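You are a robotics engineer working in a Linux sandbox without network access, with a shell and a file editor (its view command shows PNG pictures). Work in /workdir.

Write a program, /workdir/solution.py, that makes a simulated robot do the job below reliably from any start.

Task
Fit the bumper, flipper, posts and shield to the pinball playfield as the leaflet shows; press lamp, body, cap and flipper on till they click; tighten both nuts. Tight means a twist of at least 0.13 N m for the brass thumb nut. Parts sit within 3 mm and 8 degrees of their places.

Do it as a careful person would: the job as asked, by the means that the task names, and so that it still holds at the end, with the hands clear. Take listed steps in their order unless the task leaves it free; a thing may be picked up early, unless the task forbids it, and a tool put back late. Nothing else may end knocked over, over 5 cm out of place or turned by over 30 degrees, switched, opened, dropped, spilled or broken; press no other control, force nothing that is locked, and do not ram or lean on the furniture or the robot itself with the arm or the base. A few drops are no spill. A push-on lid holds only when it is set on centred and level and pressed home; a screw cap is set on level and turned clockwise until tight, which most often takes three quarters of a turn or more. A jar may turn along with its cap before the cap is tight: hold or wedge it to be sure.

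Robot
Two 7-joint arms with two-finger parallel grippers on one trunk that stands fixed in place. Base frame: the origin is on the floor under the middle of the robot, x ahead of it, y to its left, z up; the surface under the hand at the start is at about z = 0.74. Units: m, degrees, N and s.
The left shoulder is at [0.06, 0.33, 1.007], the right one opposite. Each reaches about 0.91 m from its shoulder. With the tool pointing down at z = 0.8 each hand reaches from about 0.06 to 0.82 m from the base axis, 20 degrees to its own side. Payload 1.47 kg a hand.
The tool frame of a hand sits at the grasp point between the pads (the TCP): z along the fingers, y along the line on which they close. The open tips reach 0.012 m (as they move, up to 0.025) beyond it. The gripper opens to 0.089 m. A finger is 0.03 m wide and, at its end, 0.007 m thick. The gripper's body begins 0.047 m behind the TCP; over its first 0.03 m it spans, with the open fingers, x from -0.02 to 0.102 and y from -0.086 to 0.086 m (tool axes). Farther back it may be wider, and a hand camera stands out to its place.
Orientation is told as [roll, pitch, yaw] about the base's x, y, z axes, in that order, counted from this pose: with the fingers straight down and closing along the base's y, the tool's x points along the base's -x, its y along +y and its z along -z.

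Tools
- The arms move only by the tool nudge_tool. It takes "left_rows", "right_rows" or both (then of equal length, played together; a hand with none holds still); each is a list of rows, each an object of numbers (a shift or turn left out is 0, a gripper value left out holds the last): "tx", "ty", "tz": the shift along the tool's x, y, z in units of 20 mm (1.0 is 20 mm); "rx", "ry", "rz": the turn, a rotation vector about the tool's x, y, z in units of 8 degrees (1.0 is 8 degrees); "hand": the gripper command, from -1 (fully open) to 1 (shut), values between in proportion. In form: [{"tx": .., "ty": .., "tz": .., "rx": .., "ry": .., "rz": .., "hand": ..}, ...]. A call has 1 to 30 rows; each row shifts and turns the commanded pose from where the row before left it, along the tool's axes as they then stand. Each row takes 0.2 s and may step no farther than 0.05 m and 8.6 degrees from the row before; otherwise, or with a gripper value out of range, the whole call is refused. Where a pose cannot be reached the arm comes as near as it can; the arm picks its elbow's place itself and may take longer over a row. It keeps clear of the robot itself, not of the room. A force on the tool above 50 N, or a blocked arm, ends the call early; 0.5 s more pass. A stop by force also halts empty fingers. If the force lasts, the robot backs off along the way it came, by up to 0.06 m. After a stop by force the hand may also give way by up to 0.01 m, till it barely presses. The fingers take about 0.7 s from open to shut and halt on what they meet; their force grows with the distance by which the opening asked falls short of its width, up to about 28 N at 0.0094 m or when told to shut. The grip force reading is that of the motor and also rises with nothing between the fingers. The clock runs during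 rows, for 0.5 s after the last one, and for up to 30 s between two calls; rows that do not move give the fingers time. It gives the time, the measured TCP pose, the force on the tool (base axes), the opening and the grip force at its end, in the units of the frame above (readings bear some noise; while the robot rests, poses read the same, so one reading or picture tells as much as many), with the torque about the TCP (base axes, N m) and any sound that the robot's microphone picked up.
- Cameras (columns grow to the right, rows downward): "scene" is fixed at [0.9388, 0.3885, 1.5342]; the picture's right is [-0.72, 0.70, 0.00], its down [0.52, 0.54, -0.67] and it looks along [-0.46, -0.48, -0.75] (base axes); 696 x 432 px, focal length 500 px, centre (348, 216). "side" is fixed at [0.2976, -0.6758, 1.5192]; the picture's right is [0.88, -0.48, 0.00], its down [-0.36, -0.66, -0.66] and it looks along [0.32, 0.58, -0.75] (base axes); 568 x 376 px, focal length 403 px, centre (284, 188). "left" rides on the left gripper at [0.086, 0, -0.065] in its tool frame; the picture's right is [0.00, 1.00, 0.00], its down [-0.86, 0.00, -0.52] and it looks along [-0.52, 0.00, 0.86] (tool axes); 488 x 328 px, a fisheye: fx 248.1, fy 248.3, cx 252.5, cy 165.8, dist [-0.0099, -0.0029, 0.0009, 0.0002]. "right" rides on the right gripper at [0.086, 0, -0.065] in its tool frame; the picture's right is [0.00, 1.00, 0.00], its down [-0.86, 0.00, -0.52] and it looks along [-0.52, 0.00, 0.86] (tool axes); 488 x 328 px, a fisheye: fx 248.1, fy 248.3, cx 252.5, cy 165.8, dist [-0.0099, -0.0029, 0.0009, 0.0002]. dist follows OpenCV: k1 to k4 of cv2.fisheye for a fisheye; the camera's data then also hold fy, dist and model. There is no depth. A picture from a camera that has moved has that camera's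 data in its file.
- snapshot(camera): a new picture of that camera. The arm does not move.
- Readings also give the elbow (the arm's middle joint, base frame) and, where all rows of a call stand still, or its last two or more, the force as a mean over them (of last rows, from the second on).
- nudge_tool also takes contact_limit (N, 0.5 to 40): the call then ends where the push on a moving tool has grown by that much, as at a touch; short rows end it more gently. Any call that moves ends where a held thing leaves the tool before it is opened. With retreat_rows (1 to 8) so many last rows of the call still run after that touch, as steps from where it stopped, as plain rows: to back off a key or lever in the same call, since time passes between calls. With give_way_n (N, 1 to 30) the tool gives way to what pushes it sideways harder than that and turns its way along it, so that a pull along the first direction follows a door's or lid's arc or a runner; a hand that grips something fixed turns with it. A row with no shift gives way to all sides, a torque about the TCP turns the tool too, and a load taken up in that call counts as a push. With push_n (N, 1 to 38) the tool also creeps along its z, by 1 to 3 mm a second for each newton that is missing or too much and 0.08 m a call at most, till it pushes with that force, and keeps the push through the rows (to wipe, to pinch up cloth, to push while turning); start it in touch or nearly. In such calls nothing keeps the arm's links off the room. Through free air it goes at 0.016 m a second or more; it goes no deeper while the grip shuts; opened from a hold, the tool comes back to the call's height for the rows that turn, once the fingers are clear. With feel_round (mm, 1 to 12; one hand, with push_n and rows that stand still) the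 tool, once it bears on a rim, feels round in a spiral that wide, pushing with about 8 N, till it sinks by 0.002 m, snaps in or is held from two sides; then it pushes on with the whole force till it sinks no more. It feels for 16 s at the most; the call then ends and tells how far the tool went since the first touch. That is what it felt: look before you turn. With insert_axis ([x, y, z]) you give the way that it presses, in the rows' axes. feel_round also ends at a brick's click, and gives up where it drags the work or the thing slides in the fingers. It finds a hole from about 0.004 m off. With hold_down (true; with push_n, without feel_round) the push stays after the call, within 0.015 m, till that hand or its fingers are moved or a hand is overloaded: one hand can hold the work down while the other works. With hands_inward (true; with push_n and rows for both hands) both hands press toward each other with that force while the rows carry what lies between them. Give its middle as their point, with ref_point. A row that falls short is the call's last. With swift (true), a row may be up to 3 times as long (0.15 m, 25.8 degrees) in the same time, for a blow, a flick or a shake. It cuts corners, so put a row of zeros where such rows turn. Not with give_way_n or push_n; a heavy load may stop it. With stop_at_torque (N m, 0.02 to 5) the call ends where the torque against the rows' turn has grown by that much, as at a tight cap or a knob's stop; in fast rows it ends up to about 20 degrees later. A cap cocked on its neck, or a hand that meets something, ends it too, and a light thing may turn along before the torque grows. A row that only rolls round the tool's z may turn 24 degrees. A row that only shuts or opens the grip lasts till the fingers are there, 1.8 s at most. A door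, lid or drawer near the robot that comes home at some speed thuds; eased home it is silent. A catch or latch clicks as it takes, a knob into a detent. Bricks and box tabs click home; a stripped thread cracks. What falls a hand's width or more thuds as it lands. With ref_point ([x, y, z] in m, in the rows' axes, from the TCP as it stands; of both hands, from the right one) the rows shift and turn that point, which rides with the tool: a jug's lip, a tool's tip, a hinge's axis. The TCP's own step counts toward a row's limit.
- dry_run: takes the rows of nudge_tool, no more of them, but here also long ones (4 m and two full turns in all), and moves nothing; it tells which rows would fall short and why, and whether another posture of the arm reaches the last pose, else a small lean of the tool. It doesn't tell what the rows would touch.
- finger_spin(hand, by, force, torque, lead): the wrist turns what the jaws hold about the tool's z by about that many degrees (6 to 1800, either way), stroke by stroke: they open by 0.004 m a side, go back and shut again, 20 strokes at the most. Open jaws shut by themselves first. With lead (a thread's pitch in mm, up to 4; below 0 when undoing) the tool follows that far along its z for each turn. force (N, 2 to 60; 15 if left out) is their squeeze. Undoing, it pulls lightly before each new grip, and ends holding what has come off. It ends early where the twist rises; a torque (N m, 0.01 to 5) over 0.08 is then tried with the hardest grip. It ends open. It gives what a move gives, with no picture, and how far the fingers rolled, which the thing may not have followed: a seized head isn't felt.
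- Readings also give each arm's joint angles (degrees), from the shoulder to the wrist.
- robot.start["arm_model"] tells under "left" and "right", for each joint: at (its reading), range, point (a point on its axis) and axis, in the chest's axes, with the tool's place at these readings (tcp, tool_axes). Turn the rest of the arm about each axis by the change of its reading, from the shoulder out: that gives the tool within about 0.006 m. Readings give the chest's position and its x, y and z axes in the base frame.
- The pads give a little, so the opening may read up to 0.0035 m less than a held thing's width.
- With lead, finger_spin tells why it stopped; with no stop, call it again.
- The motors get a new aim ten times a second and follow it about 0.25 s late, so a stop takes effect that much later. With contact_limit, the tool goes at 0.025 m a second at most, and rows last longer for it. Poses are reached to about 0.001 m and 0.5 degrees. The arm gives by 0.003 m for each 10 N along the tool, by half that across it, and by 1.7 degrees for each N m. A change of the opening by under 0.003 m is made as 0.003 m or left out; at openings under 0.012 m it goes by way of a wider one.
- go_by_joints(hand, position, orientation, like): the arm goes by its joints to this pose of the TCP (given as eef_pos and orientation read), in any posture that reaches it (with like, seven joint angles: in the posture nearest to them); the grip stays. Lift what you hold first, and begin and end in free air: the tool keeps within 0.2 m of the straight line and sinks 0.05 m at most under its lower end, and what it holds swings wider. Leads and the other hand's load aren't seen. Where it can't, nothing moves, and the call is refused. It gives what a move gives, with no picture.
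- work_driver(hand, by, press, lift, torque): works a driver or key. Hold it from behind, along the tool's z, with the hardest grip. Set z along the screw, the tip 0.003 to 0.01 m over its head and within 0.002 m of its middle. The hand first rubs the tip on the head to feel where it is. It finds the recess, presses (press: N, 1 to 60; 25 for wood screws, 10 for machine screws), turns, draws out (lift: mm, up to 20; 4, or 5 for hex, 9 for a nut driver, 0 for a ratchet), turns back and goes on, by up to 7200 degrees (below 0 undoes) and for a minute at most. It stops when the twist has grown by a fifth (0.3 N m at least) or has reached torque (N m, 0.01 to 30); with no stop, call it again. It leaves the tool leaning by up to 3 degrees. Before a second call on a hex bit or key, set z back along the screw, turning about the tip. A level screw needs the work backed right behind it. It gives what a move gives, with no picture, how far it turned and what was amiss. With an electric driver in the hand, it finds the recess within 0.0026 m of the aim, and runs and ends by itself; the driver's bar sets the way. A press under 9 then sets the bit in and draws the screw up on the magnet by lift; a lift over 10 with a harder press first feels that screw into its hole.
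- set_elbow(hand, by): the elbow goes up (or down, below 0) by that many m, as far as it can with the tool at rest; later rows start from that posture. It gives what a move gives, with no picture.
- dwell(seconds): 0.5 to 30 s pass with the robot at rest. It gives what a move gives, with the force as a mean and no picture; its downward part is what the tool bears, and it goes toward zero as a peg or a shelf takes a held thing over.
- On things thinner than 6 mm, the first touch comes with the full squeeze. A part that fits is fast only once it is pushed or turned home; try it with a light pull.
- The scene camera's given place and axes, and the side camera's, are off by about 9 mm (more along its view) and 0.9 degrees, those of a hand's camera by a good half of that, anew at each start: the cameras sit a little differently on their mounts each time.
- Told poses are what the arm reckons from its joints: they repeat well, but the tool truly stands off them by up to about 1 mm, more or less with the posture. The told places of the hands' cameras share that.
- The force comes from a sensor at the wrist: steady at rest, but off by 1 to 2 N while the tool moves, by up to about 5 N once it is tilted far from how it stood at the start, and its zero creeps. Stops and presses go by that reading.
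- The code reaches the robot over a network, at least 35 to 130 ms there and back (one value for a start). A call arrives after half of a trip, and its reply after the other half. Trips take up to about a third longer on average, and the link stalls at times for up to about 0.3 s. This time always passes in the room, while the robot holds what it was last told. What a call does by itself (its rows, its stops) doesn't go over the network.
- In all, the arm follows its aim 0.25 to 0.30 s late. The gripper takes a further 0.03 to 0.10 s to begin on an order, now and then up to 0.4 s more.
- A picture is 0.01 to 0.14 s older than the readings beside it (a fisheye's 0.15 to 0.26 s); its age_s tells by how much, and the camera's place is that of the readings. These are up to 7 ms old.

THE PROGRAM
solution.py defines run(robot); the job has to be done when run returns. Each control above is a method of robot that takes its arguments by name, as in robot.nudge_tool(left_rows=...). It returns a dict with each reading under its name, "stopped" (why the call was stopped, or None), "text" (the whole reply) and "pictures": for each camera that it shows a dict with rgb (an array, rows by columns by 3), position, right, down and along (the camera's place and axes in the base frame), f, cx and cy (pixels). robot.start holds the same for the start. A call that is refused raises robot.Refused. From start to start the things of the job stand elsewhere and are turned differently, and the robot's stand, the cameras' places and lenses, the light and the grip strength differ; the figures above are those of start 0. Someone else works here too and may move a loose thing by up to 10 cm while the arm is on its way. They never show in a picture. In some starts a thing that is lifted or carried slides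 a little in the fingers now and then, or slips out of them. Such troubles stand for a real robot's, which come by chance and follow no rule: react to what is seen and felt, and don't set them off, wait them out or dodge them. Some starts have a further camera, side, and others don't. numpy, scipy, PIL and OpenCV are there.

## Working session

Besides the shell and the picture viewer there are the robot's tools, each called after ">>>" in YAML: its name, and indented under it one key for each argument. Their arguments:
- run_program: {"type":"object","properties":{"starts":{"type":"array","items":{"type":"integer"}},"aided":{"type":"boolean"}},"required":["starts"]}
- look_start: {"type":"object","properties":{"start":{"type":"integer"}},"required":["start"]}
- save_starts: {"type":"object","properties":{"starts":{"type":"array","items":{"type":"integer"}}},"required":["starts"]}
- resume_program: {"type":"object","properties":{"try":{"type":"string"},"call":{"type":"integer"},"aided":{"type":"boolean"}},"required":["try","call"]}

Start 0 reads:
clock: 0.0
left_eef_pos: [0.3759, 0.1103, 1.0884]
left_orientation: [0.0, 0.0, 0.0]
left_force: [0.0, 0.0, 0.0]
left_ft_torque: [0.0, 0.0, 0.0]
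left_opening: 0.0889
left_finger_force: 0.2
left_joint angles: [50.9, -18.6, -13.2, 115.3, -4.2, 82.9, -141.2]
left_elbow: [0.041, 0.3729, 1.301]
right_eef_pos: [0.419, -0.1966, 1.0632]
right_orientation: [0.0, 0.0, 0.0]
right_force: [0.0, 0.0, 0.0]
right_ft_torque: [0.0, 0.0, 0.0]
right_opening: 0.0889
right_finger_force: 0.0
right_joint angles: [91.9, -37.6, -52.5, 118.3, -29.0, 87.2, -132.5]
right_elbow: [0.1072, -0.482, 1.259]
chest position: [0.0001, -0.0, 1.007]
chest axes: [[1.0, 0.0002, 0.0], [-0.0002, 1.0, 0.0], [0.0, 0.0, 1.0]]
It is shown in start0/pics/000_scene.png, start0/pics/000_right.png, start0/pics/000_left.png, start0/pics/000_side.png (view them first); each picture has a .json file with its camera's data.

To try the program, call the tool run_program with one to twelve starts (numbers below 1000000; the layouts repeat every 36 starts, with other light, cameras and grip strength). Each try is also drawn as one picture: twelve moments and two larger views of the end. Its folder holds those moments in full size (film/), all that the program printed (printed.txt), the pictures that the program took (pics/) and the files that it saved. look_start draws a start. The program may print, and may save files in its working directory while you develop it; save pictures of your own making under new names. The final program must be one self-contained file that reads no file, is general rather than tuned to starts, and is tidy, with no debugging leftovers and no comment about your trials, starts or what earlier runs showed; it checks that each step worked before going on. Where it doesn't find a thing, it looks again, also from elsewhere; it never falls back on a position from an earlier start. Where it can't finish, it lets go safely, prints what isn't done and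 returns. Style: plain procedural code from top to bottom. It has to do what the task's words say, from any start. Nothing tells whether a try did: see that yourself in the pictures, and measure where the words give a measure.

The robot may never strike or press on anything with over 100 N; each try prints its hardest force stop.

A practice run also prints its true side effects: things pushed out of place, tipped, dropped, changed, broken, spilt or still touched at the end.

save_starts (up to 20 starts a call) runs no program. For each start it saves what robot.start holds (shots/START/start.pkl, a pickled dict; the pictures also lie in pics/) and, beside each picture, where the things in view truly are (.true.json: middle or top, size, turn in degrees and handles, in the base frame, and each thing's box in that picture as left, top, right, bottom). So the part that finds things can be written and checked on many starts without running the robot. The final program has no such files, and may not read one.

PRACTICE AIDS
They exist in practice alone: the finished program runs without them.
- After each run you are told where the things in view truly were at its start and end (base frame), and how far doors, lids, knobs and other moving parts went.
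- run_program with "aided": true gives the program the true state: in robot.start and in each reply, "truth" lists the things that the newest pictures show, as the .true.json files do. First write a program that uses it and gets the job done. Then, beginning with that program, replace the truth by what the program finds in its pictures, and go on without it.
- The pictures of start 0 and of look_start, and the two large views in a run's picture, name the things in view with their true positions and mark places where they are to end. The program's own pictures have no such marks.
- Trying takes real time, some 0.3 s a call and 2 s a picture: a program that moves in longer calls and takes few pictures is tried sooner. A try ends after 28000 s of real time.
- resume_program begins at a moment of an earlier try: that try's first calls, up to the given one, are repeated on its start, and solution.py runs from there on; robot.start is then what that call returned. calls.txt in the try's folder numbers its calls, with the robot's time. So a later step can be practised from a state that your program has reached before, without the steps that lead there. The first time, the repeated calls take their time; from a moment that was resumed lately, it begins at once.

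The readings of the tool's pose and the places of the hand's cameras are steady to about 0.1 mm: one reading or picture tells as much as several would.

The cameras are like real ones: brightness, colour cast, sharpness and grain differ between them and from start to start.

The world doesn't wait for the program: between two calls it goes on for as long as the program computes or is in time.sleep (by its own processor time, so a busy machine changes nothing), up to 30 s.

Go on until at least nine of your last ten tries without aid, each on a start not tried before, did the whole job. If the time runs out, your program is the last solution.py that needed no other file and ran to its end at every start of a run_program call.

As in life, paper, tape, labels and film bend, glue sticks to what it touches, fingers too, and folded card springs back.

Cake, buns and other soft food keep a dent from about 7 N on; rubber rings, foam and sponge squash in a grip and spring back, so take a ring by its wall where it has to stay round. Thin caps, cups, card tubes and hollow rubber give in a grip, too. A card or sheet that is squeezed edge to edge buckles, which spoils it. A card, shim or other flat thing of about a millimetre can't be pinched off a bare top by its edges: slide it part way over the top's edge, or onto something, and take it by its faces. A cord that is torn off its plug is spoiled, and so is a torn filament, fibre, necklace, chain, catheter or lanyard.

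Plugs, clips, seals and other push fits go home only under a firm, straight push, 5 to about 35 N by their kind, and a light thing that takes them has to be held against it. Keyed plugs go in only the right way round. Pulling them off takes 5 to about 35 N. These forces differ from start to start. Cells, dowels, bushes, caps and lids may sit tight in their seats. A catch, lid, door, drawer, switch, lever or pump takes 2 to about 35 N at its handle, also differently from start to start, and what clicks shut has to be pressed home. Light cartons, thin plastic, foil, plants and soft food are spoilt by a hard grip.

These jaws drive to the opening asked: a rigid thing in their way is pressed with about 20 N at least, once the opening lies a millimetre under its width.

```bash
cd /workdir; ls -laR . | head -50; nproc; free -g; python3 -c "import cv2, scipy, numpy; print(cv2.__version__, scipy.__version__, numpy.__version__)"; pip list 2>/dev/null
```

```text
.:
total 16
drwxr-xr-x  4 agent agent 4096 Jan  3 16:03 .
drwxr-xr-x 22 root  root  4096 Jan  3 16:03 ..
drwxr-xr-x  2 agent agent 4096 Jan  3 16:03 pics
drwxr-xr-x  3 agent agent 4096 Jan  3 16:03 start0

./pics:
total 8
drwxr-xr-x 2 agent agent 4096 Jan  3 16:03 .
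drwxr-xr-x 4 agent agent 4096 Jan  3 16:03 ..

./start0:
total 12
drwxr-xr-x 3 agent agent 4096 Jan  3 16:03 .
drwxr-xr-x 4 agent agent 4096 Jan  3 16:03 ..
drwxr-xr-x 2 agent agent 4096 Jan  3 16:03 pics

./start0/pics:
total 1368
drwxr-xr-x 2 agent agent   4096 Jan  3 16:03 .
drwxr-xr-x 3 agent agent   4096 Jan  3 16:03 ..
-rw-r--r-- 1 agent agent    268 Jan  1  1970 000_left.json
-rw-r--r-- 1 agent agent 250662 Jan  1  1970 000_left.png
-rw-r--r-- 1 agent agent    272 Jan  1  1970 000_right.json
-rw-r--r-- 1 agent agent 260214 Jan  1  1970 000_right.png
-rw-r--r-- 1 agent agent    198 Jan  1  1970 000_scene.json
-rw-r--r-- 1 agent agent 467933 Jan  1  1970 000_scene.png
-rw-r--r-- 1 agent agent    198 Jan  1  1970 000_side.json
-rw-r--r-- 1 agent agent 386128 Jan  1  1970 000_side.png
2
               total        used        free      shared  buff/cache   available
Mem:               3           0           3           0           0           3
Swap:              0           0           0
4.12.0 1.16.1 2.3.5
```

View /workdir/start0/pics/000_scene.png

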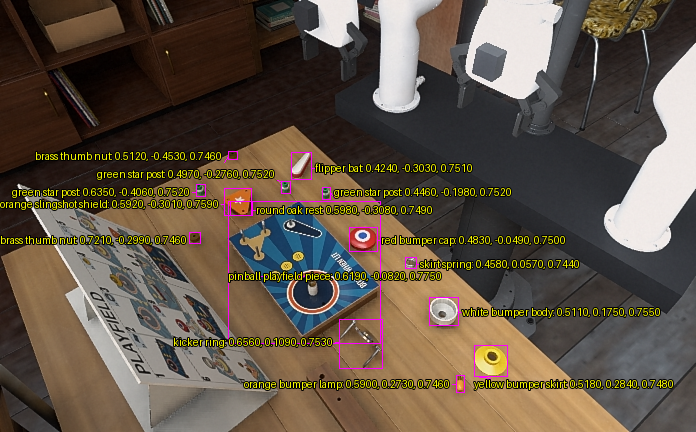

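View /workdir/start0/pics/000_right.png

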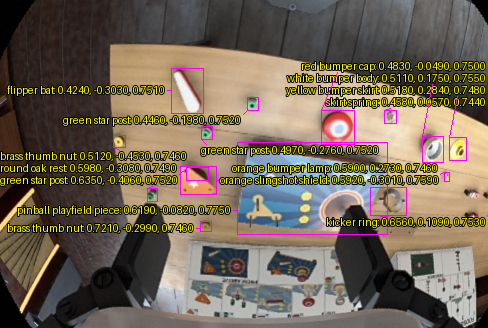

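View /workdir/start0/pics/000_left.png

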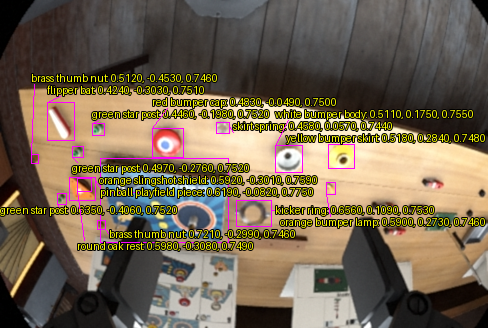

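View /workdir/start0/pics/000_side.png

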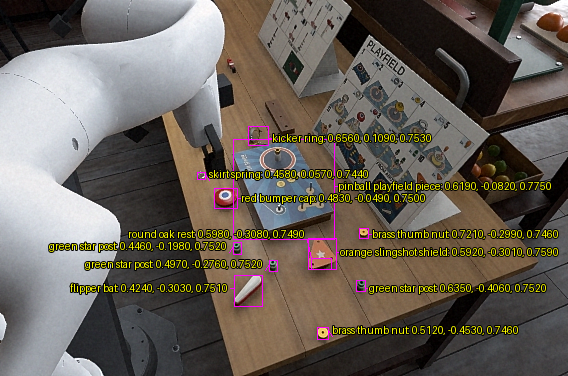

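>>> save_starts:
  starts: [0,1,2,3,4,5,6,7,8,9,10,11,12,13,14,15,16,17,18,19]

```text
shots/0: start.pkl, pics/000_scene.true.json, pics/000_right.true.json, pics/000_left.true.json, pics/000_side.true.json
shots/1: start.pkl, pics/000_scene.true.json, pics/000_right.true.json, pics/000_left.true.json, pics/000_side.true.json
shots/2: start.pkl, pics/000_scene.true.json, pics/000_right.true.json, pics/000_left.true.json, pics/000_side.true.json
shots/3: start.pkl, pics/000_scene.true.json, pics/000_right.true.json, pics/000_left.true.json, pics/000_side.true.json
shots/4: start.pkl, pics/000_scene.true.json, pics/000_right.true.json, pics/000_left.true.json, pics/000_side.true.json
shots/5: start.pkl, pics/000_scene.true.json, pics/000_right.true.json, pics/000_left.true.json, pics/000_side.true.json
shots/6: start.pkl, pics/000_scene.true.json, pics/000_right.true.json, pics/000_left.true.json, pics/000_side.true.json
shots/7: start.pkl, pics/000_scene.true.json, pics/000_right.true.json, pics/000_left.true.json, pics/000_side.true.json
shots/8: start.pkl, pics/000_scene.true.json, pics/000_right.true.json, pics/000_left.true.json, pics/000_side.true.json
shots/9: start.pkl, pics/000_scene.true.json, pics/000_right.true.json, pics/000_left.true.json, pics/000_side.true.json
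shots/10: start.pkl, pics/000_scene.true.json, pics/000_right.true.json, pics/000_left.true.json, pics/000_side.true.json
shots/11: start.pkl, pics/000_scene.true.json, pics/000_right.true.json, pics/000_left.true.json, pics/000_side.true.json
shots/12: start.pkl, pics/000_scene.true.json, pics/000_right.true.json, pics/000_left.true.json, pics/000_side.true.json
shots/13: start.pkl, pics/000_scene.true.json, pics/000_right.true.json, pics/000_left.true.json, pics/000_side.true.json
shots/14: start.pkl, pics/000_scene.true.json, pics/000_right.true.json, pics/000_left.true.json, pics/000_side.true.json
shots/15: start.pkl, pics/000_scene.true.json, pics/000_right.true.json, pics/000_left.true.json, pics/000_side.true.json
shots/16: start.pkl, pics/000_scene.true.json, pics/000_right.true.json, pics/000_left.true.json, pics/000_side.true.json
shots/17: start.pkl, pics/000_scene.true.json, pics/000_right.true.json, pics/000_left.true.json, pics/000_side.true.json
shots/18: start.pkl, pics/000_scene.true.json, pics/000_right.true.json, pics/000_left.true.json, pics/000_side.true.json
shots/19: start.pkl, pics/000_scene.true.json, pics/000_right.true.json, pics/000_left.true.json, pics/000_side.true.json
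```

```bash
cd /workdir; cat start0/pics/*.json; ls -R shots | head -40
```

```text
{"position": [0.2894, 0.1094, 1.1521], "right": [-0.0018, 1.0, 0.0], "down": [0.8554, 0.0014, 0.5181], "along": [0.5181, 0.001, -0.8554], "f": 248.1, "cx": 252.5, "cy": 165.8, "fy": 248.3, "dist": [-0.0099, -0.0029, 0.0009, 0.0002], "model": "fisheye", "age_s": 0.173}{"position": [0.3325, -0.1963, 1.1269], "right": [-0.0013, 1.0, -0.0004], "down": [0.855, 0.0013, 0.5188], "along": [0.5188, 0.0003, -0.855], "f": 248.1, "cx": 252.5, "cy": 165.8, "fy": 248.3, "dist": [-0.0099, -0.0029, 0.0009, 0.0002], "model": "fisheye", "age_s": 0.237}{"position": [0.9388, 0.3885, 1.5342], "right": [-0.7178, 0.6962, 0.0], "down": [0.5195, 0.5356, -0.6658], "along": [-0.4636, -0.4779, -0.7461], "f": 500.4, "cx": 348.0, "cy": 216.0, "age_s": 0.107}{"position": [0.2976, -0.6758, 1.5192], "right": [0.8781, -0.4785, 0.0], "down": [-0.3593, -0.6594, -0.6604], "along": [0.316, 0.5799, -0.7509], "f": 403.0, "cx": 284.0, "cy": 188.0, "age_s": 0.115}shots:
0
1
10
11
12
13
14
15
16
17
18
19
2
3
4
5
6
7
8
9

shots/0:
pics
start.pkl

shots/0/pics:
000_left.json
000_left.png
000_left.true.json
000_right.json
000_right.png
000_right.true.json
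000_scene.json
000_scene.png
000_scene.true.json
000_side.json
000_side.png
000_side.true.json
```

>>> save_starts:
  starts: [20,21,22,23,24,25,26,27,28,29,30,31,32,33,34,35]

```text
shots/20: start.pkl, pics/000_scene.true.json, pics/000_right.true.json, pics/000_left.true.json, pics/000_side.true.json
shots/21: start.pkl, pics/000_scene.true.json, pics/000_right.true.json, pics/000_left.true.json, pics/000_side.true.json
shots/22: start.pkl, pics/000_scene.true.json, pics/000_right.true.json, pics/000_left.true.json, pics/000_side.true.json
shots/23: start.pkl, pics/000_scene.true.json, pics/000_right.true.json, pics/000_left.true.json, pics/000_side.true.json
shots/24: start.pkl, pics/000_scene.true.json, pics/000_right.true.json, pics/000_left.true.json, pics/000_side.true.json
shots/25: start.pkl, pics/000_scene.true.json, pics/000_right.true.json, pics/000_left.true.json, pics/000_side.true.json
shots/26: start.pkl, pics/000_scene.true.json, pics/000_right.true.json, pics/000_left.true.json, pics/000_side.true.json
shots/27: start.pkl, pics/000_scene.true.json, pics/000_right.true.json, pics/000_left.true.json, pics/000_side.true.json
shots/28: start.pkl, pics/000_scene.true.json, pics/000_right.true.json, pics/000_left.true.json, pics/000_side.true.json
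shots/29: start.pkl, pics/000_scene.true.json, pics/000_right.true.json, pics/000_left.true.json, pics/000_side.true.json
shots/30: start.pkl, pics/000_scene.true.json, pics/000_right.true.json, pics/000_left.true.json, pics/000_side.true.json
shots/31: start.pkl, pics/000_scene.true.json, pics/000_right.true.json, pics/000_left.true.json, pics/000_side.true.json
shots/32: start.pkl, pics/000_scene.true.json, pics/000_right.true.json, pics/000_left.true.json, pics/000_side.true.json
shots/33: start.pkl, pics/000_scene.true.json, pics/000_right.true.json, pics/000_left.true.json, pics/000_side.true.json
shots/34: start.pkl, pics/000_scene.true.json, pics/000_right.true.json, pics/000_left.true.json, pics/000_side.true.json
shots/35: start.pkl, pics/000_scene.true.json, pics/000_right.true.json, pics/000_left.true.json, pics/000_side.true.json
```

```bash
cd /workdir; cat shots/0/pics/000_scene.true.json; echo; python3 -c "
import pickle
d=pickle.load(open('shots/0/start.pkl','rb'))
for k,v in d.items():
    if k=='pictures':
        for c,p in v.items(): print(c,{a:(b if a!='rgb' else b.shape) for a,b in p.items()})
    else: print(k,':',v)
"
```

```text
{"time_s": 0.0, "things": [{"name": "pinball playfield piece", "centre": [0.619, -0.082, 0.775], "size": [0.27, 0.17, 0.07], "yaw": -98.0, "tilt": 0, "foot_top_z": [0.74, 0.81], "box": [228, 201, 380, 343]}, {"name": "skirt spring", "centre": [0.458, 0.057, 0.744], "size": [0.021, 0.022, 0.009], "yaw": 70.0, "tilt": 0, "foot_top_z": [0.74, 0.749], "box": [405, 257, 416, 268]}, {"name": "yellow bumper skirt", "centre": [0.518, 0.284, 0.748], "size": [0.053, 0.054, 0.017], "yaw": 152.0, "tilt": 0, "foot_top_z": [0.74, 0.757], "box": [474, 345, 507, 376]}, {"name": "kicker ring", "centre": [0.656, 0.109, 0.753], "size": [0.074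, 0.056, 0.044], "yaw": -97.0, "tilt": 57, "foot_top_z": [0.717, 0.788], "box": [339, 319, 382, 368]}, {"name": "green star post", "centre": [0.446, -0.198, 0.752], "size": [0.015, 0.016, 0.024], "yaw": -137.0, "tilt": 0, "foot_top_z": [0.74, 0.764], "box": [322, 187, 330, 199]}, {"name": "green star post", "centre": [0.635, -0.406, 0.752], "size": [0.015, 0.016, 0.024], "yaw": 50.0, "tilt": 0, "foot_top_z": [0.74, 0.764], "box": [196, 184, 205, 196]}, {"name": "green star post", "centre": [0.497, -0.276, 0.752], "size": [0.015, 0.016, 0.024], "yaw": -151.0, "tilt": 0, "foot_top_z": [0.74, 0.764], "box": [281, 181, 290, 193]}, {"name": "orange slingshot shield", "centre": [0.592, -0.301, 0.759], "size": [0.068, 0.062, 0.003], "yaw": -91.0, "tilt": 0, "foot_top_z": [0.758, 0.761], "box": [224, 188, 251, 215]}, {"name": "orange bumper lamp", "centre": [0.59, 0.273, 0.746], "size": [0.013, 0.013, 0.026], "yaw": -146.0, "tilt": 90, "foot_top_z": [0.74, 0.753], "box": [456, 375, 464, 392]}, {"name": "white bumper body", "centre": [0.511, 0.175, 0.755], "size": [0.047, 0.048, 0.031], "yaw": 91.0, "tilt": 0, "foot_top_z": [0.74, 0.771], "box": [429, 297, 458, 325]}, {"name": "red bumper cap", "centre": [0.483, -0.049, 0.75], "size": [0.056, 0.056, 0.02], "yaw": 17.0, "tilt": 0, "foot_top_z": [0.74, 0.76], "box": [349, 227, 377, 251]}, {"name": "flipper bat", "centre": [0.424, -0.303, 0.751], "size": [0.069, 0.047, 0.022], "yaw": -8.0, "tilt": 0, "foot_top_z": [0.74, 0.762], "box": [291, 152, 311, 179]}, {"name": "brass thumb nut", "centre": [0.721, -0.299, 0.746], "size": [0.019, 0.02, 0.013], "yaw": -143.0, "tilt": 0, "foot_top_z": [0.74, 0.753], "box": [189, 232, 200, 243]}, {"name": "brass thumb nut", "centre": [0.512, -0.453, 0.746], "size": [0.019, 0.02, 0.013], "yaw": -28.0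, "tilt": 0, "foot_top_z": [0.74, 0.753], "box": [228, 151, 237, 159]}, {"name": "round oak rest", "centre": [0.598, -0.308, 0.749], "size": [0.048, 0.048, 0.018], "yaw": -91.0, "tilt": 0, "foot_top_z": [0.74, 0.758], "box": [230, 201, 252, 215]}]}
stopped : None
text : clock: 0.0
left_eef_pos: [0.3759, 0.1103, 1.0884]
left_orientation: [0.0, 0.0, 0.0]
left_force: [0.0, 0.0, 0.0]
left_ft_torque: [0.0, 0.0, 0.0]
left_opening: 0.0889
left_finger_force: 0.2
left_joint angles: [50.9, -18.6, -13.2, 115.3, -4.2, 82.9, -141.2]
left_elbow: [0.041, 0.3729, 1.301]
right_eef_pos: [0.419, -0.1966, 1.0632]
right_orientation: [0.0, 0.0, 0.0]
right_force: [0.0, 0.0, 0.0]
right_ft_torque: [0.0, 0.0, 0.0]
right_opening: 0.0889
right_finger_force: 0.0
right_joint angles: [91.9, -37.6, -52.5, 118.3, -29.0, 87.2, -132.5]
right_elbow: [0.1072, -0.482, 1.259]
chest position: [0.0001, -0.0, 1.007]
chest axes: [[1.0, 0.0002, 0.0], [-0.0002, 1.0, 0.0], [0.0, 0.0, 1.0]]
clock : 0.0
left_eef_pos : [0.3759, 0.1103, 1.0884]
left_orientation : [0.0, 0.0, 0.0]
left_force : [0.0, 0.0, 0.0]
left_ft_torque : [0.0, 0.0, 0.0]
left_opening : 0.0889
left_finger_force : 0.2
left_joint angles : [50.9, -18.6, -13.2, 115.3, -4.2, 82.9, -141.2]
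left_elbow : [0.041, 0.3729, 1.301]
right_eef_pos : [0.419, -0.1966, 1.0632]
right_orientation : [0.0, 0.0, 0.0]
right_force : [0.0, 0.0, 0.0]
right_ft_torque : [0.0, 0.0, 0.0]
right_opening : 0.0889
right_finger_force : 0.0
right_joint angles : [91.9, -37.6, -52.5, 118.3, -29.0, 87.2, -132.5]
right_elbow : [0.1072, -0.482, 1.259]
chest position : [0.0001, -0.0, 1.007]
chest axes : [[1.0, 0.0002, 0.0], [-0.0002, 1.0, 0.0], [0.0, 0.0, 1.0]]
scene {'position': array([0.9388, 0.3885, 1.5342]), 'right': array([-0.7178,  0.6962,  0.    ]), 'down': array([ 0.5195,  0.5356, -0.6658]), 'along': array([-0.4636, -0.4779, -0.7461]), 'f': 500.4, 'cx': 348.0, 'cy': 216.0, 'age_s': 0.107, 'rgb': (432, 696, 3)}
right {'position': array([ 0.3325, -0.1963,  1.1269]), 'right': array([-1.3e-03,  1.0e+00, -4.0e-04]), 'down': array([0.855 , 0.0013, 0.5188]), 'along': array([ 5.188e-01,  3.000e-04, -8.550e-01]), 'f': 248.1, 'cx': 252.5, 'cy': 165.8, 'fy': 248.3, 'dist': array([-0.0099, -0.0029,  0.0009,  0.0002]), 'model': 'fisheye', 'age_s': 0.237, 'rgb': (328, 488, 3)}
left {'position': array([0.2894, 0.1094, 1.1521]), 'right': array([-0.0018,  1.    ,  0.    ]), 'down': array([0.8554, 0.0014, 0.5181]), 'along': array([ 0.5181,  0.001 , -0.8554]), 'f': 248.1, 'cx': 252.5, 'cy': 165.8, 'fy': 248.3, 'dist': array([-0.0099, -0.0029,  0.0009,  0.0002]), 'model': 'fisheye', 'age_s': 0.173, 'rgb': (328, 488, 3)}
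side {'position': array([ 0.2976, -0.6758,  1.5192]), 'right': array([ 0.8781, -0.4785,  0.    ]), 'down': array([-0.3593, -0.6594, -0.6604]), 'along': array([ 0.316 ,  0.5799, -0.7509]), 'f': 403.0, 'cx': 284.0, 'cy': 188.0, 'age_s': 0.115, 'rgb': (376, 568, 3)}
arm_model : {'left': {'at': [50.86, -18.62, -13.23, 115.29, -4.22, 82.88, -141.16], 'range': [[-175.0, 175.0], [-116.0, 118.0], [-175.0, 175.0], [-3.0, 181.0], [-175.0, 175.0], [-95.0, 178.0], [-175.0, 175.0]], 'point': [[0.06, 0.33, 0.0], [0.06, 0.33, 0.0], [0.0009, 0.4026, 0.2777], [0.0408, 0.3726, 0.294], [0.3166, 0.1579, 0.3283], [0.3166, 0.1579, 0.3283], [0.3758, 0.1103, 0.2313]], 'axis': [[0.0, 0.0, -1.0], [0.7756, 0.6312, 0.0], [0.2016, -0.2477, -0.9476], [0.6182, 0.7826, -0.0731], [-0.773, 0.6222, 0.1238], [0.627, 0.779, 0.0], [-0.0001, 0.0001, 1.0]], 'slides': [False, False, False, False, False, False, False], 'tcp': [0.3758, 0.1103, 0.0815], 'tool_axes': [[-1.0, -0.0003, -0.0001], [-0.0003, 1.0, -0.0001], [0.0001, -0.0001, -1.0]]}, 'right': {'at': [91.86, -37.57, -52.45, 118.31, -29.0, 87.2, -132.47], 'range': [[-175.0, 175.0], [-116.0, 118.0], [-175.0, 175.0], [-3.0, 181.0], [-175.0, 175.0], [-95.0, 178.0], [-175.0, 175.0]], 'point': [[0.06, -0.33, 0.0], [0.06, -0.33, 0.0], [0.0658, -0.5086, 0.2322], [0.1066, -0.4819, 0.2517], [0.3675, -0.2525, 0.3028], [0.3675, -0.2525, 0.3028], [0.4189, -0.1964, 0.2058]], 'axis': [[0.0, 0.0, 1.0], [-0.9995, -0.0325, 0.0], [0.0198, -0.6094, 0.7926], [-0.6295, 0.6083, 0.4835], [0.6745, 0.7367, -0.0487], [-0.7376, 0.6752, -0.001], [0.0009, -0.0005, -1.0]], 'slides': [False, False, False, False, False, False, False], 'tcp': [0.419, -0.1965, 0.056], 'tool_axes': [[-1.0, 0.0001, -0.0009], [0.0001, 1.0, -0.0005], [0.0009, -0.0005, -1.0]]}}
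```

```bash
cd /workdir; mkdir -p v; cat > mont.py <<'E'
import sys, cv2, numpy as np
def mont(files, cols, scale=1.0, out='v/m.png'):
    ims=[cv2.imread(f) if isinstance(f,str) else f for f in files]
    ims=[cv2.resize(i,None,fx=scale,fy=scale,interpolation=cv2.INTER_AREA if scale<1 else cv2.INTER_CUBIC) for i in ims]
    h=max(i.shape[0] for i in ims); w=max(i.shape[1] for i in ims)
    rows=(len(ims)+cols-1)//cols
    M=np.zeros((rows*h,cols*w,3),np.uint8)
    for k,i in enumerate(ims):
        M[k//cols*h:k//cols*h+i.shape[0],k%cols*w:k%cols*w+i.shape[1]]=i
    cv2.imwrite(out,M)
if __name__=='__main__':
    mont(sys.argv[4:],int(sys.argv[1]),float(sys.argv[2]),sys.argv[3])
E
python3 mont.py 3 0.9 v/m.png $(for i in 0 1 2 3 4 5 6 7 8; do echo shots/$i/pics/000_scene.png; done)
python3 - <<'E'
import json,glob,collections
names=collections.defaultdict(list)
for s in range(36):
    T={}
    for f in glob.glob(f'/workdir/shots/{s}/pics/*.true.json'):
        for t in json.load(open(f))['things']:
            T[(t['name'],tuple(t['centre']))]=t
    for (n,c),t in T.items(): names[n].append((s,t))
import numpy as np
for n,l in names.items():
    c=np.array([t['centre'] for s,t in l]); sz=np.array([t['size'] for s,t in l])
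    print(n,len(l),c.min(0),c.max(0),sz.min(0),sz.max(0),sorted(set(t['tilt'] for s,t in l)))
for s,t in names['pinball playfield piece']: print(s,t['centre'],t['yaw'])
E
```

```text
pinball playfield piece 36 [ 0.508 -0.142  0.775] [0.724 0.388 0.775] [0.27 0.17 0.07] [0.27 0.17 0.07] [0]
skirt spring 36 [ 0.352 -0.069  0.744] [0.867 0.551 0.744] [0.021 0.022 0.009] [0.021 0.022 0.009] [0]
yellow bumper skirt 36 [ 0.316 -0.11   0.748] [0.705 0.601 0.748] [0.053 0.054 0.017] [0.053 0.054 0.017] [0]
kicker ring 36 [0.439 0.09  0.753] [0.9   0.744 0.766] [0.074 0.056 0.044] [0.074 0.056 0.044] [0, 3, 4, 35, 36, 57]
green star post 108 [ 0.364 -0.494  0.752] [0.925 0.329 0.752] [0.015 0.016 0.024] [0.015 0.016 0.024] [0]
orange slingshot shield 36 [ 0.533 -0.403  0.759] [0.853 0.232 0.759] [0.068 0.062 0.003] [0.068 0.062 0.003] [0]
orange bumper lamp 36 [ 0.33  -0.17   0.746] [0.831 0.572 0.746] [0.013 0.013 0.026] [0.013 0.013 0.026] [90]
white bumper body 36 [ 0.324 -0.161  0.755] [0.922 0.482 0.755] [0.047 0.048 0.031] [0.047 0.048 0.031] [0]
red bumper cap 36 [ 0.282 -0.094  0.75 ] [0.81  0.629 0.75 ] [0.056 0.056 0.02 ] [0.056 0.056 0.02 ] [0]
flipper bat 36 [ 0.376 -0.462  0.751] [0.856 0.165 0.751] [0.069 0.047 0.022] [0.069 0.047 0.022] [0]
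brass thumb nut 72 [ 0.423 -0.509  0.746] [0.907 0.24  0.746] [0.019 0.02  0.013] [0.019 0.02  0.013] [0]
round oak rest 24 [ 0.537 -0.392  0.749] [0.779 0.006 0.749] [0.048 0.048 0.018] [0.048 0.048 0.018] [0]
drilled oak block 19 [0.454 0.105 0.749] [0.78  0.659 0.749] [0.15  0.04  0.018] [0.15  0.04  0.018] [0]
cracked player 8 [0.44  0.368 0.75 ] [0.639 0.716 0.75 ] [0.075 0.017 0.02 ] [0.075 0.017 0.02 ] [0]
pinball leaflet 1 [0.794 0.559 0.873] [0.794 0.559 0.873] [0.42  0.193 0.265] [0.42  0.193 0.265] [0]
0 [0.619, -0.082, 0.775] -98.0
1 [0.684, 0.064, 0.775] -82.0
2 [0.666, -0.028, 0.775] -90.0
3 [0.508, 0.243, 0.775] -15.0
4 [0.539, 0.176, 0.775] 101.0
5 [0.598, -0.087, 0.775] -104.0
6 [0.621, -0.053, 0.775] -84.0
7 [0.672, -0.077, 0.775] -93.0
8 [0.621, -0.129, 0.775] -103.0
9 [0.653, 0.054, 0.775] -7.0
10 [0.632, 0.075, 0.775] -103.0
11 [0.612, 0.112, 0.775] 6.0
12 [0.65, -0.058, 0.775] -102.0
13 [0.675, -0.056, 0.775] -96.0
14 [0.632, -0.111, 0.775] -102.0
15 [0.636, 0.003, 0.775] -92.0
16 [0.629, 0.06, 0.775] -2.0
17 [0.641, 0.004, 0.775] 93.0
18 [0.654, 0.068, 0.775] -100.0
19 [0.604, -0.04, 0.775] -108.0
20 [0.638, -0.018, 0.775] -88.0
21 [0.652, 0.128, 0.775] -78.0
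22 [0.579, 0.037, 0.775] 159.0
23 [0.642, -0.139, 0.775] -98.0
24 [0.675, 0.054, 0.775] 92.0
25 [0.672, -0.131, 0.775] 75.0
26 [0.678, -0.088, 0.775] -99.0
27 [0.624, -0.142, 0.775] -81.0
28 [0.716, -0.041, 0.775] -86.0
29 [0.571, 0.191, 0.775] -80.0
30 [0.639, 0.042, 0.775] -91.0
31 [0.521, 0.388, 0.775] -47.0
32 [0.634, -0.01, 0.775] 173.0
33 [0.698, 0.113, 0.775] -79.0
34 [0.603, 0.201, 0.775] -81.0
35 [0.724, -0.036, 0.775] -103.0
```

View /workdir/v/m.png

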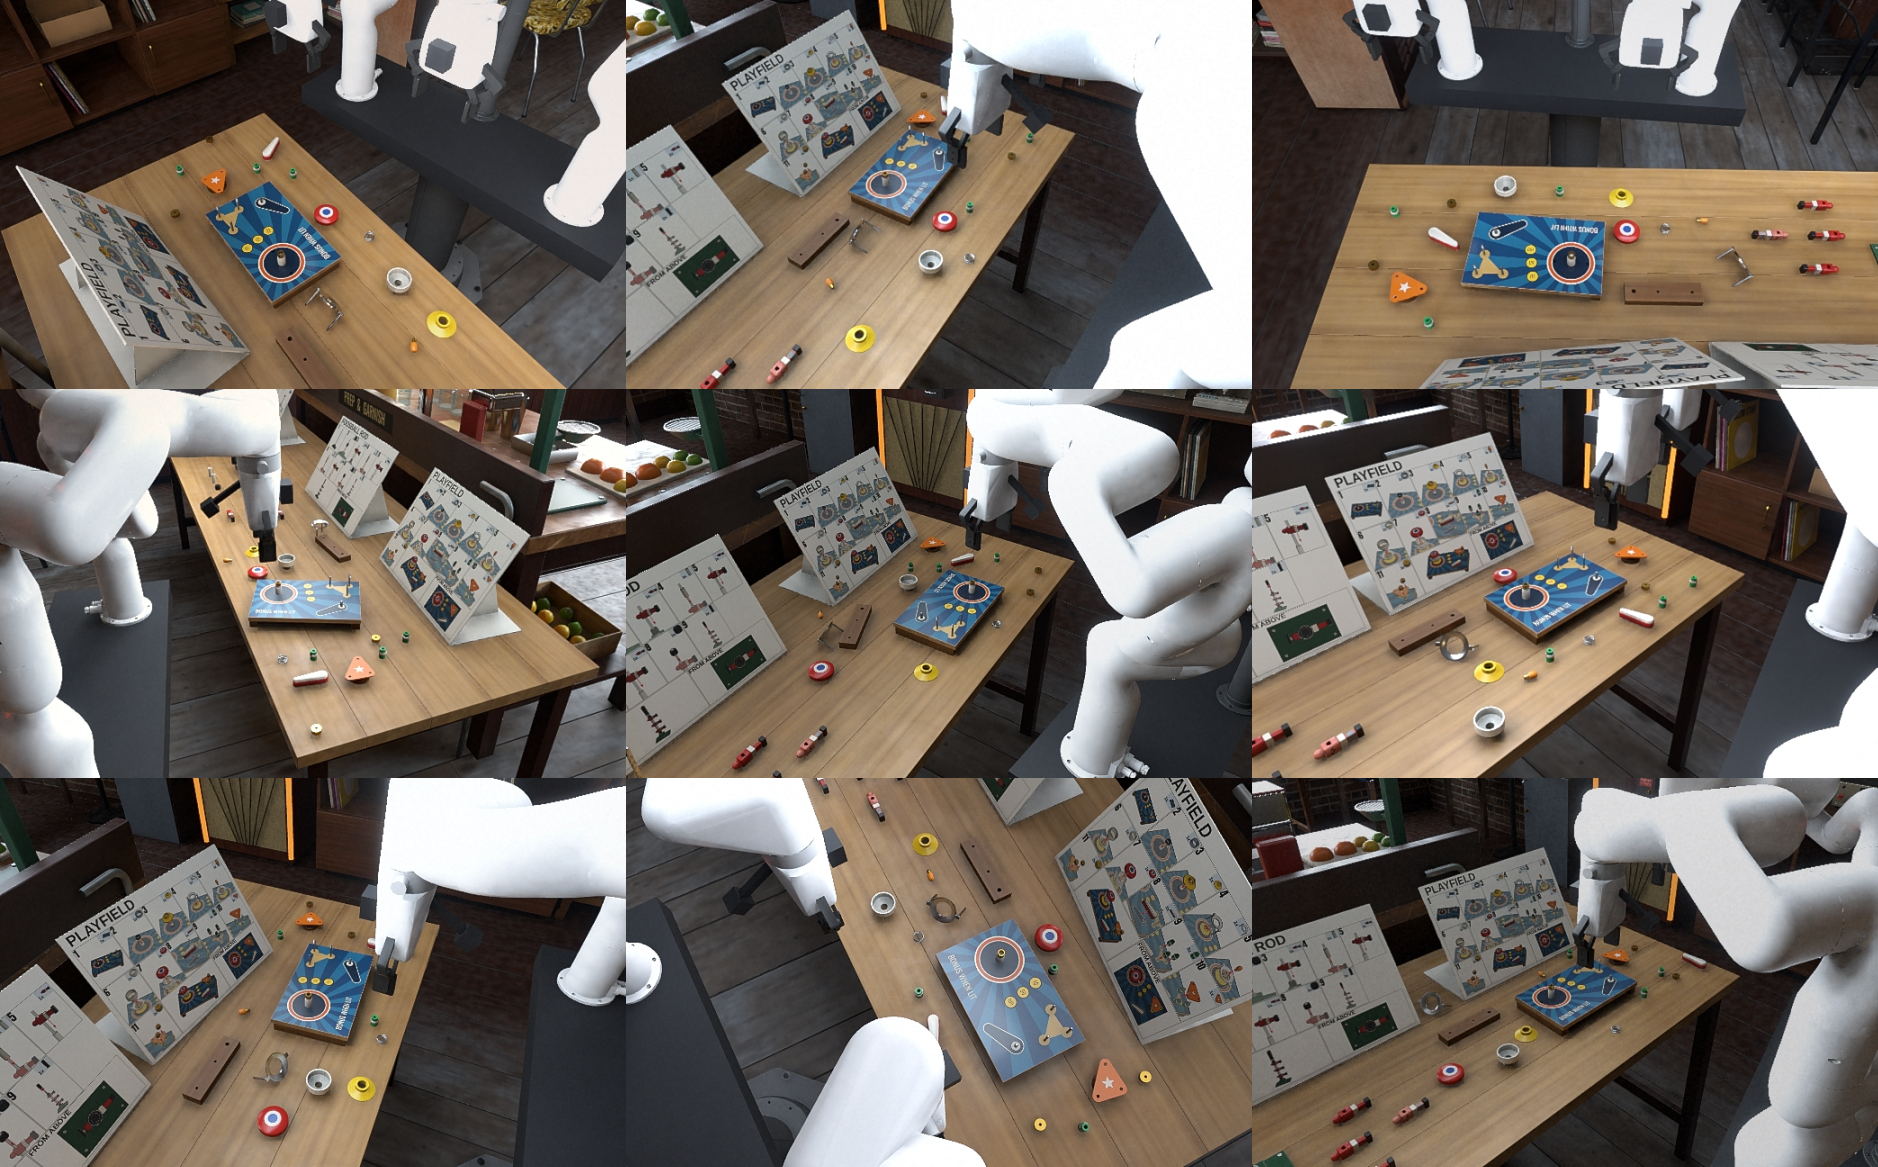

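```bash
cd /workdir; cat > tr.py <<'E'
import json,glob
def truth(s):
    T={}
    for f in glob.glob(f'/workdir/shots/{s}/pics/*.true.json'):
        for t in json.load(open(f))['things']:
            T[(t['name'],tuple(t['centre']))]=t
    return list(T.values())
E
python3 - <<'E'
from tr import *
import numpy as np, pickle, cv2
import matplotlib
E
python3 - <<'E'
from tr import *
import numpy as np, pickle, cv2
for s in range(36):
    T=truth(s)
    d=pickle.load(open(f'shots/{s}/start.pkl','rb'))
    r=[t for t in T if t['name']=='kicker ring'][0]
    b=[t for t in T if t['name']=='drilled oak block']
    print(s,'ring',r['centre'],r['yaw'],r['tilt'],'block',[(x['centre'],x['yaw']) for x in b],'L',d['left_eef_pos'],'R',d['right_eef_pos'],d['chest position'], d['chest axes'][0])
col={'pinball playfield piece':(200,100,0),'skirt spring':(128,128,128),'yellow bumper skirt':(0,220,220),'kicker ring':(80,80,80),'green star post':(0,160,0),'orange slingshot shield':(0,128,255),'orange bumper lamp':(0,90,255),'white bumper body':(200,200,200),'red bumper cap':(0,0,255),'flipper bat':(200,0,200),'brass thumb nut':(0,150,180),'round oak rest':(50,80,120),'drilled oak block':(50,80,120),'cracked player':(0,0,100),'pinball leaflet':(0,0,0)}
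ims=[]
for s in range(36):
    im=np.full((220,320,3),255,np.uint8)
    P=lambda x,y:(int(190-y*220),int(215-x*220))
    for t in truth(s):
        c=np.array(t['centre'][:2]);a=np.radians(t['yaw']);R=np.array([[np.cos(a),-np.sin(a)],[np.sin(a),np.cos(a)]])
        pts=[P(*(c+R@np.array([i*t['size'][0]/2,j*t['size'][1]/2]))) for i,j in[(1,1),(1,-1),(-1,-1),(-1,1)]]
        cv2.fillPoly(im,[np.array(pts)],col[t['name']])
    for y in(.33,-.33):
        cv2.circle(im,P(.06,y),3,(0,0,0),-1); cv2.circle(im,P(.06,y),int(.78*220),(180,180,180),1)
    cv2.putText(im,str(s),(3,15),0,.5,(0,0,0))
    cv2.rectangle(im,(0,0),(319,219),(0,0,0))
    ims.append(im)
from mont import mont
mont(ims,6,1.0,'v/m.png')
E
```

```text
0 ring [0.656, 0.109, 0.753] -97.0 57 block [] L [0.3759, 0.1103, 1.0884] R [0.419, -0.1966, 1.0632] [0.0001, -0.0, 1.007] [1.0, 0.0002, 0.0]
1 ring [0.637, 0.273, 0.753] 111.0 57 block [] L [0.4096, 0.2157, 1.0881] R [0.4491, -0.1123, 1.0445] [-0.0001, -0.0, 1.0071] [1.0, 0.0, 0.0]
2 ring [0.651, 0.369, 0.753] -156.0 57 block [([0.722, 0.227, 0.749], -85.0)] L [0.4371, 0.1527, 1.0276] R [0.4318, -0.302, 1.0562] [-0.0001, -0.0001, 1.007] [1.0, -0.0004, 0.0]
3 ring [0.627, 0.628, 0.762] 64.0 0 block [] L [0.38, 0.516, 1.0681] R [0.3899, 0.0374, 1.0539] [0.0001, -0.0001, 1.007] [1.0, 0.0003, 0.0]
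4 ring [0.685, 0.439, 0.753] 115.0 57 block [] L [0.3743, 0.2721, 1.0788] R [0.4491, -0.112, 1.0357] [0.0, 0.0, 1.0069] [1.0, 0.0, 0.0]
5 ring [0.672, 0.15, 0.753] -158.0 57 block [] L [0.3821, 0.0864, 1.0871] R [0.4197, -0.1944, 1.0799] [0.0001, -0.0001, 1.007] [1.0, 0.0003, 0.0]
6 ring [0.643, 0.185, 0.753] -98.0 57 block [([0.746, 0.233, 0.749], -89.0)] L [0.446, 0.1246, 1.0436] R [0.4606, -0.2772, 1.018] [0.0002, -0.0001, 1.0071] [1.0, 0.0005, 0.0]
7 ring [0.669, 0.148, 0.753] -57.0 57 block [([0.78, 0.183, 0.749], -93.0)] L [0.4427, 0.1353, 1.0321] R [0.4232, -0.1869, 1.0787] [0.0001, -0.0001, 1.0072] [1.0, -0.0003, 0.0]
8 ring [0.9, 0.09, 0.753] -166.0 57 block [([0.772, 0.109, 0.749], -103.0)] L [0.456, 0.0803, 1.0383] R [0.5198, -0.3877, 1.0146] [0.0, -0.0001, 1.0069] [1.0, -0.0004, 0.0]
9 ring [0.701, 0.307, 0.758] 12.0 36 block [] L [0.4061, 0.2214, 1.0865] R [0.5356, -0.0929, 0.9978] [0.0001, -0.0001, 1.007] [1.0, 0.0004, 0.0]
10 ring [0.731, 0.281, 0.759] 106.0 35 block [] L [0.4197, 0.195, 1.0481] R [0.446, -0.1234, 1.02] [0.0, 0.0001, 1.007] [1.0, 0.0, 0.0]
11 ring [0.678, 0.379, 0.758] 37.0 36 block [([0.675, 0.323, 0.749], -88.0)] L [0.4128, 0.2092, 1.0722] R [0.444, -0.1313, 1.0114] [-0.0, -0.0001, 1.0071] [1.0, -0.0005, 0.0]
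12 ring [0.551, 0.136, 0.753] 107.0 57 block [] L [0.3665, 0.1374, 1.089] R [0.4759, -0.2569, 1.0105] [-0.0002, -0.0001, 1.007] [1.0, 0.0004, 0.0]
13 ring [0.566, 0.169, 0.753] -99.0 57 block [] L [0.4303, 0.1695, 1.0376] R [0.43, -0.1715, 1.0729] [-0.0, -0.0, 1.007] [1.0, -0.0003, 0.0]
14 ring [0.759, 0.09, 0.759] 161.0 35 block [([0.754, 0.105, 0.749], -85.0)] L [0.4581, 0.0676, 1.0198] R [0.4725, -0.3862, 1.0293] [-0.0001, 0.0, 1.0069] [1.0, 0.0003, 0.0]
15 ring [0.622, 0.405, 0.753] 132.0 57 block [] L [0.4193, 0.1959, 1.0701] R [0.44, -0.1431, 1.0095] [0.0, 0.0, 1.0071] [1.0, 0.0, 0.0]
16 ring [0.77, 0.415, 0.753] 130.0 57 block [([0.648, 0.38, 0.749], -76.0)] L [0.4496, 0.3387, 1.041] R [0.4816, -0.0904, 1.1037] [0.0001, -0.0, 1.0071] [1.0, 0.0004, 0.0]
17 ring [0.707, 0.241, 0.758] 44.0 36 block [] L [0.3678, 0.1349, 1.0791] R [0.4149, -0.206, 1.0459] [-0.0001, -0.0, 1.0069] [1.0, 0.0, 0.0]
18 ring [0.52, 0.268, 0.753] -4.0 57 block [([0.756, 0.315, 0.749], -92.0)] L [0.434, 0.1607, 1.0204] R [0.4121, -0.2111, 1.0496] [0.0002, -0.0002, 1.0069] [1.0, -0.0004, 0.0]
19 ring [0.626, 0.175, 0.753] 47.0 57 block [([0.759, 0.181, 0.749], -104.0)] L [0.431, 0.1682, 1.0152] R [0.404, -0.2253, 1.0513] [-0.0001, 0.0002, 1.0069] [1.0, 0.0005, 0.0]
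20 ring [0.7, 0.401, 0.753] -96.0 57 block [([0.722, 0.251, 0.749], -88.0)] L [0.4459, 0.1234, 1.0391] R [0.4059, -0.2223, 1.0631] [0.0, 0.0001, 1.0072] [1.0, -0.0003, 0.0]
21 ring [0.654, 0.4, 0.766] -98.0 3 block [([0.652, 0.378, 0.749], -98.0)] L [0.4189, 0.3326, 1.0535] R [0.3807, -0.0914, 1.1015] [-0.0003, -0.0001, 1.0069] [1.0, -0.0004, 0.0]
22 ring [0.803, 0.261, 0.753] 109.0 57 block [([0.691, 0.276, 0.749], -86.0)] L [0.4237, 0.1861, 1.0139] R [0.3609, -0.1499, 1.1042] [0.0001, -0.0001, 1.007] [1.0, 0.0001, 0.0]
23 ring [0.825, 0.149, 0.753] -172.0 57 block [] L [0.3857, 0.0623, 1.0875] R [0.4874, -0.393, 1.0135] [-0.0, 0.0002, 1.0069] [1.0, 0.0004, 0.0]
24 ring [0.621, 0.472, 0.753] -67.0 57 block [([0.779, 0.342, 0.749], -90.0)] L [0.4429, 0.2987, 1.0131] R [0.3905, -0.0301, 1.0837] [0.0001, 0.0001, 1.0073] [1.0, 0.0, 0.0]
25 ring [0.776, 0.222, 0.762] -81.0 4 block [] L [0.456, 0.0791, 1.0453] R [0.3916, -0.2465, 1.0844] [-0.0001, 0.0, 1.007] [1.0, -0.0003, 0.0]
26 ring [0.623, 0.12, 0.753] -179.0 57 block [] L [0.3875, 0.0567, 1.082] R [0.5493, -0.3363, 1.015] [0.0002, -0.0, 1.0071] [1.0, 0.0004, 0.0]
27 ring [0.621, 0.097, 0.753] 28.0 57 block [([0.714, 0.107, 0.749], -99.0)] L [0.4586, 0.0634, 0.9744] R [0.364, -0.2858, 1.0799] [0.0, -0.0001, 1.007] [1.0, -0.0002, 0.0]
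28 ring [0.642, 0.351, 0.753] 53.0 57 block [([0.739, 0.224, 0.749], -91.0)] L [0.4447, 0.1273, 1.0322] R [0.5317, -0.2369, 0.9998] [-0.0001, -0.0, 1.0071] [1.0, 0.0003, 0.0]
29 ring [0.56, 0.576, 0.753] -70.0 57 block [([0.624, 0.471, 0.749], -79.0)] L [0.3744, 0.4128, 1.0805] R [0.4269, -0.4906, 1.096] [-0.0002, -0.0, 1.007] [1.0, -0.0002, 0.0]
30 ring [0.439, 0.266, 0.753] -146.0 57 block [([0.669, 0.329, 0.749], -85.0)] L [0.4029, 0.2276, 1.0349] R [0.4453, -0.1252, 1.0039] [-0.0001, 0.0, 1.0069] [1.0, 0.0, 0.0]
31 ring [0.576, 0.744, 0.753] 91.0 57 block [([0.454, 0.659, 0.749], -51.0)] L [0.4083, 0.4939, 1.0544] R [0.3906, 0.0272, 1.094] [-0.0003, -0.0, 1.0071] [1.0, 0.0004, 0.0]
32 ring [0.752, 0.227, 0.759] -5.0 35 block [([0.748, 0.195, 0.749], -107.0)] L [0.4227, 0.1883, 1.0109] R [0.4332, -0.1627, 1.0473] [-0.0, 0.0002, 1.0072] [1.0, -0.0002, 0.0]
33 ring [0.544, 0.187, 0.753] 102.0 57 block [] L [0.3942, 0.2424, 1.1047] R [0.4482, -0.1143, 1.0345] [0.0003, -0.0002, 1.007] [1.0, 0.0005, 0.0]
34 ring [0.726, 0.359, 0.753] -135.0 57 block [] L [0.3598, 0.4093, 1.1046] R [0.5373, -0.0246, 1.0496] [-0.0001, 0.0, 1.0071] [1.0, 0.0004, 0.0]
35 ring [0.591, 0.123, 0.753] -137.0 57 block [] L [0.4332, 0.1624, 1.0482] R [0.4147, -0.2049, 1.0289] [0.0001, -0.0001, 1.0069] [1.0, -0.0002, 0.0]Traceback (most recent call last):
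  File "<stdin>", line 3, in <module>
ModuleNotFoundError: No module named 'matplotlib'
```

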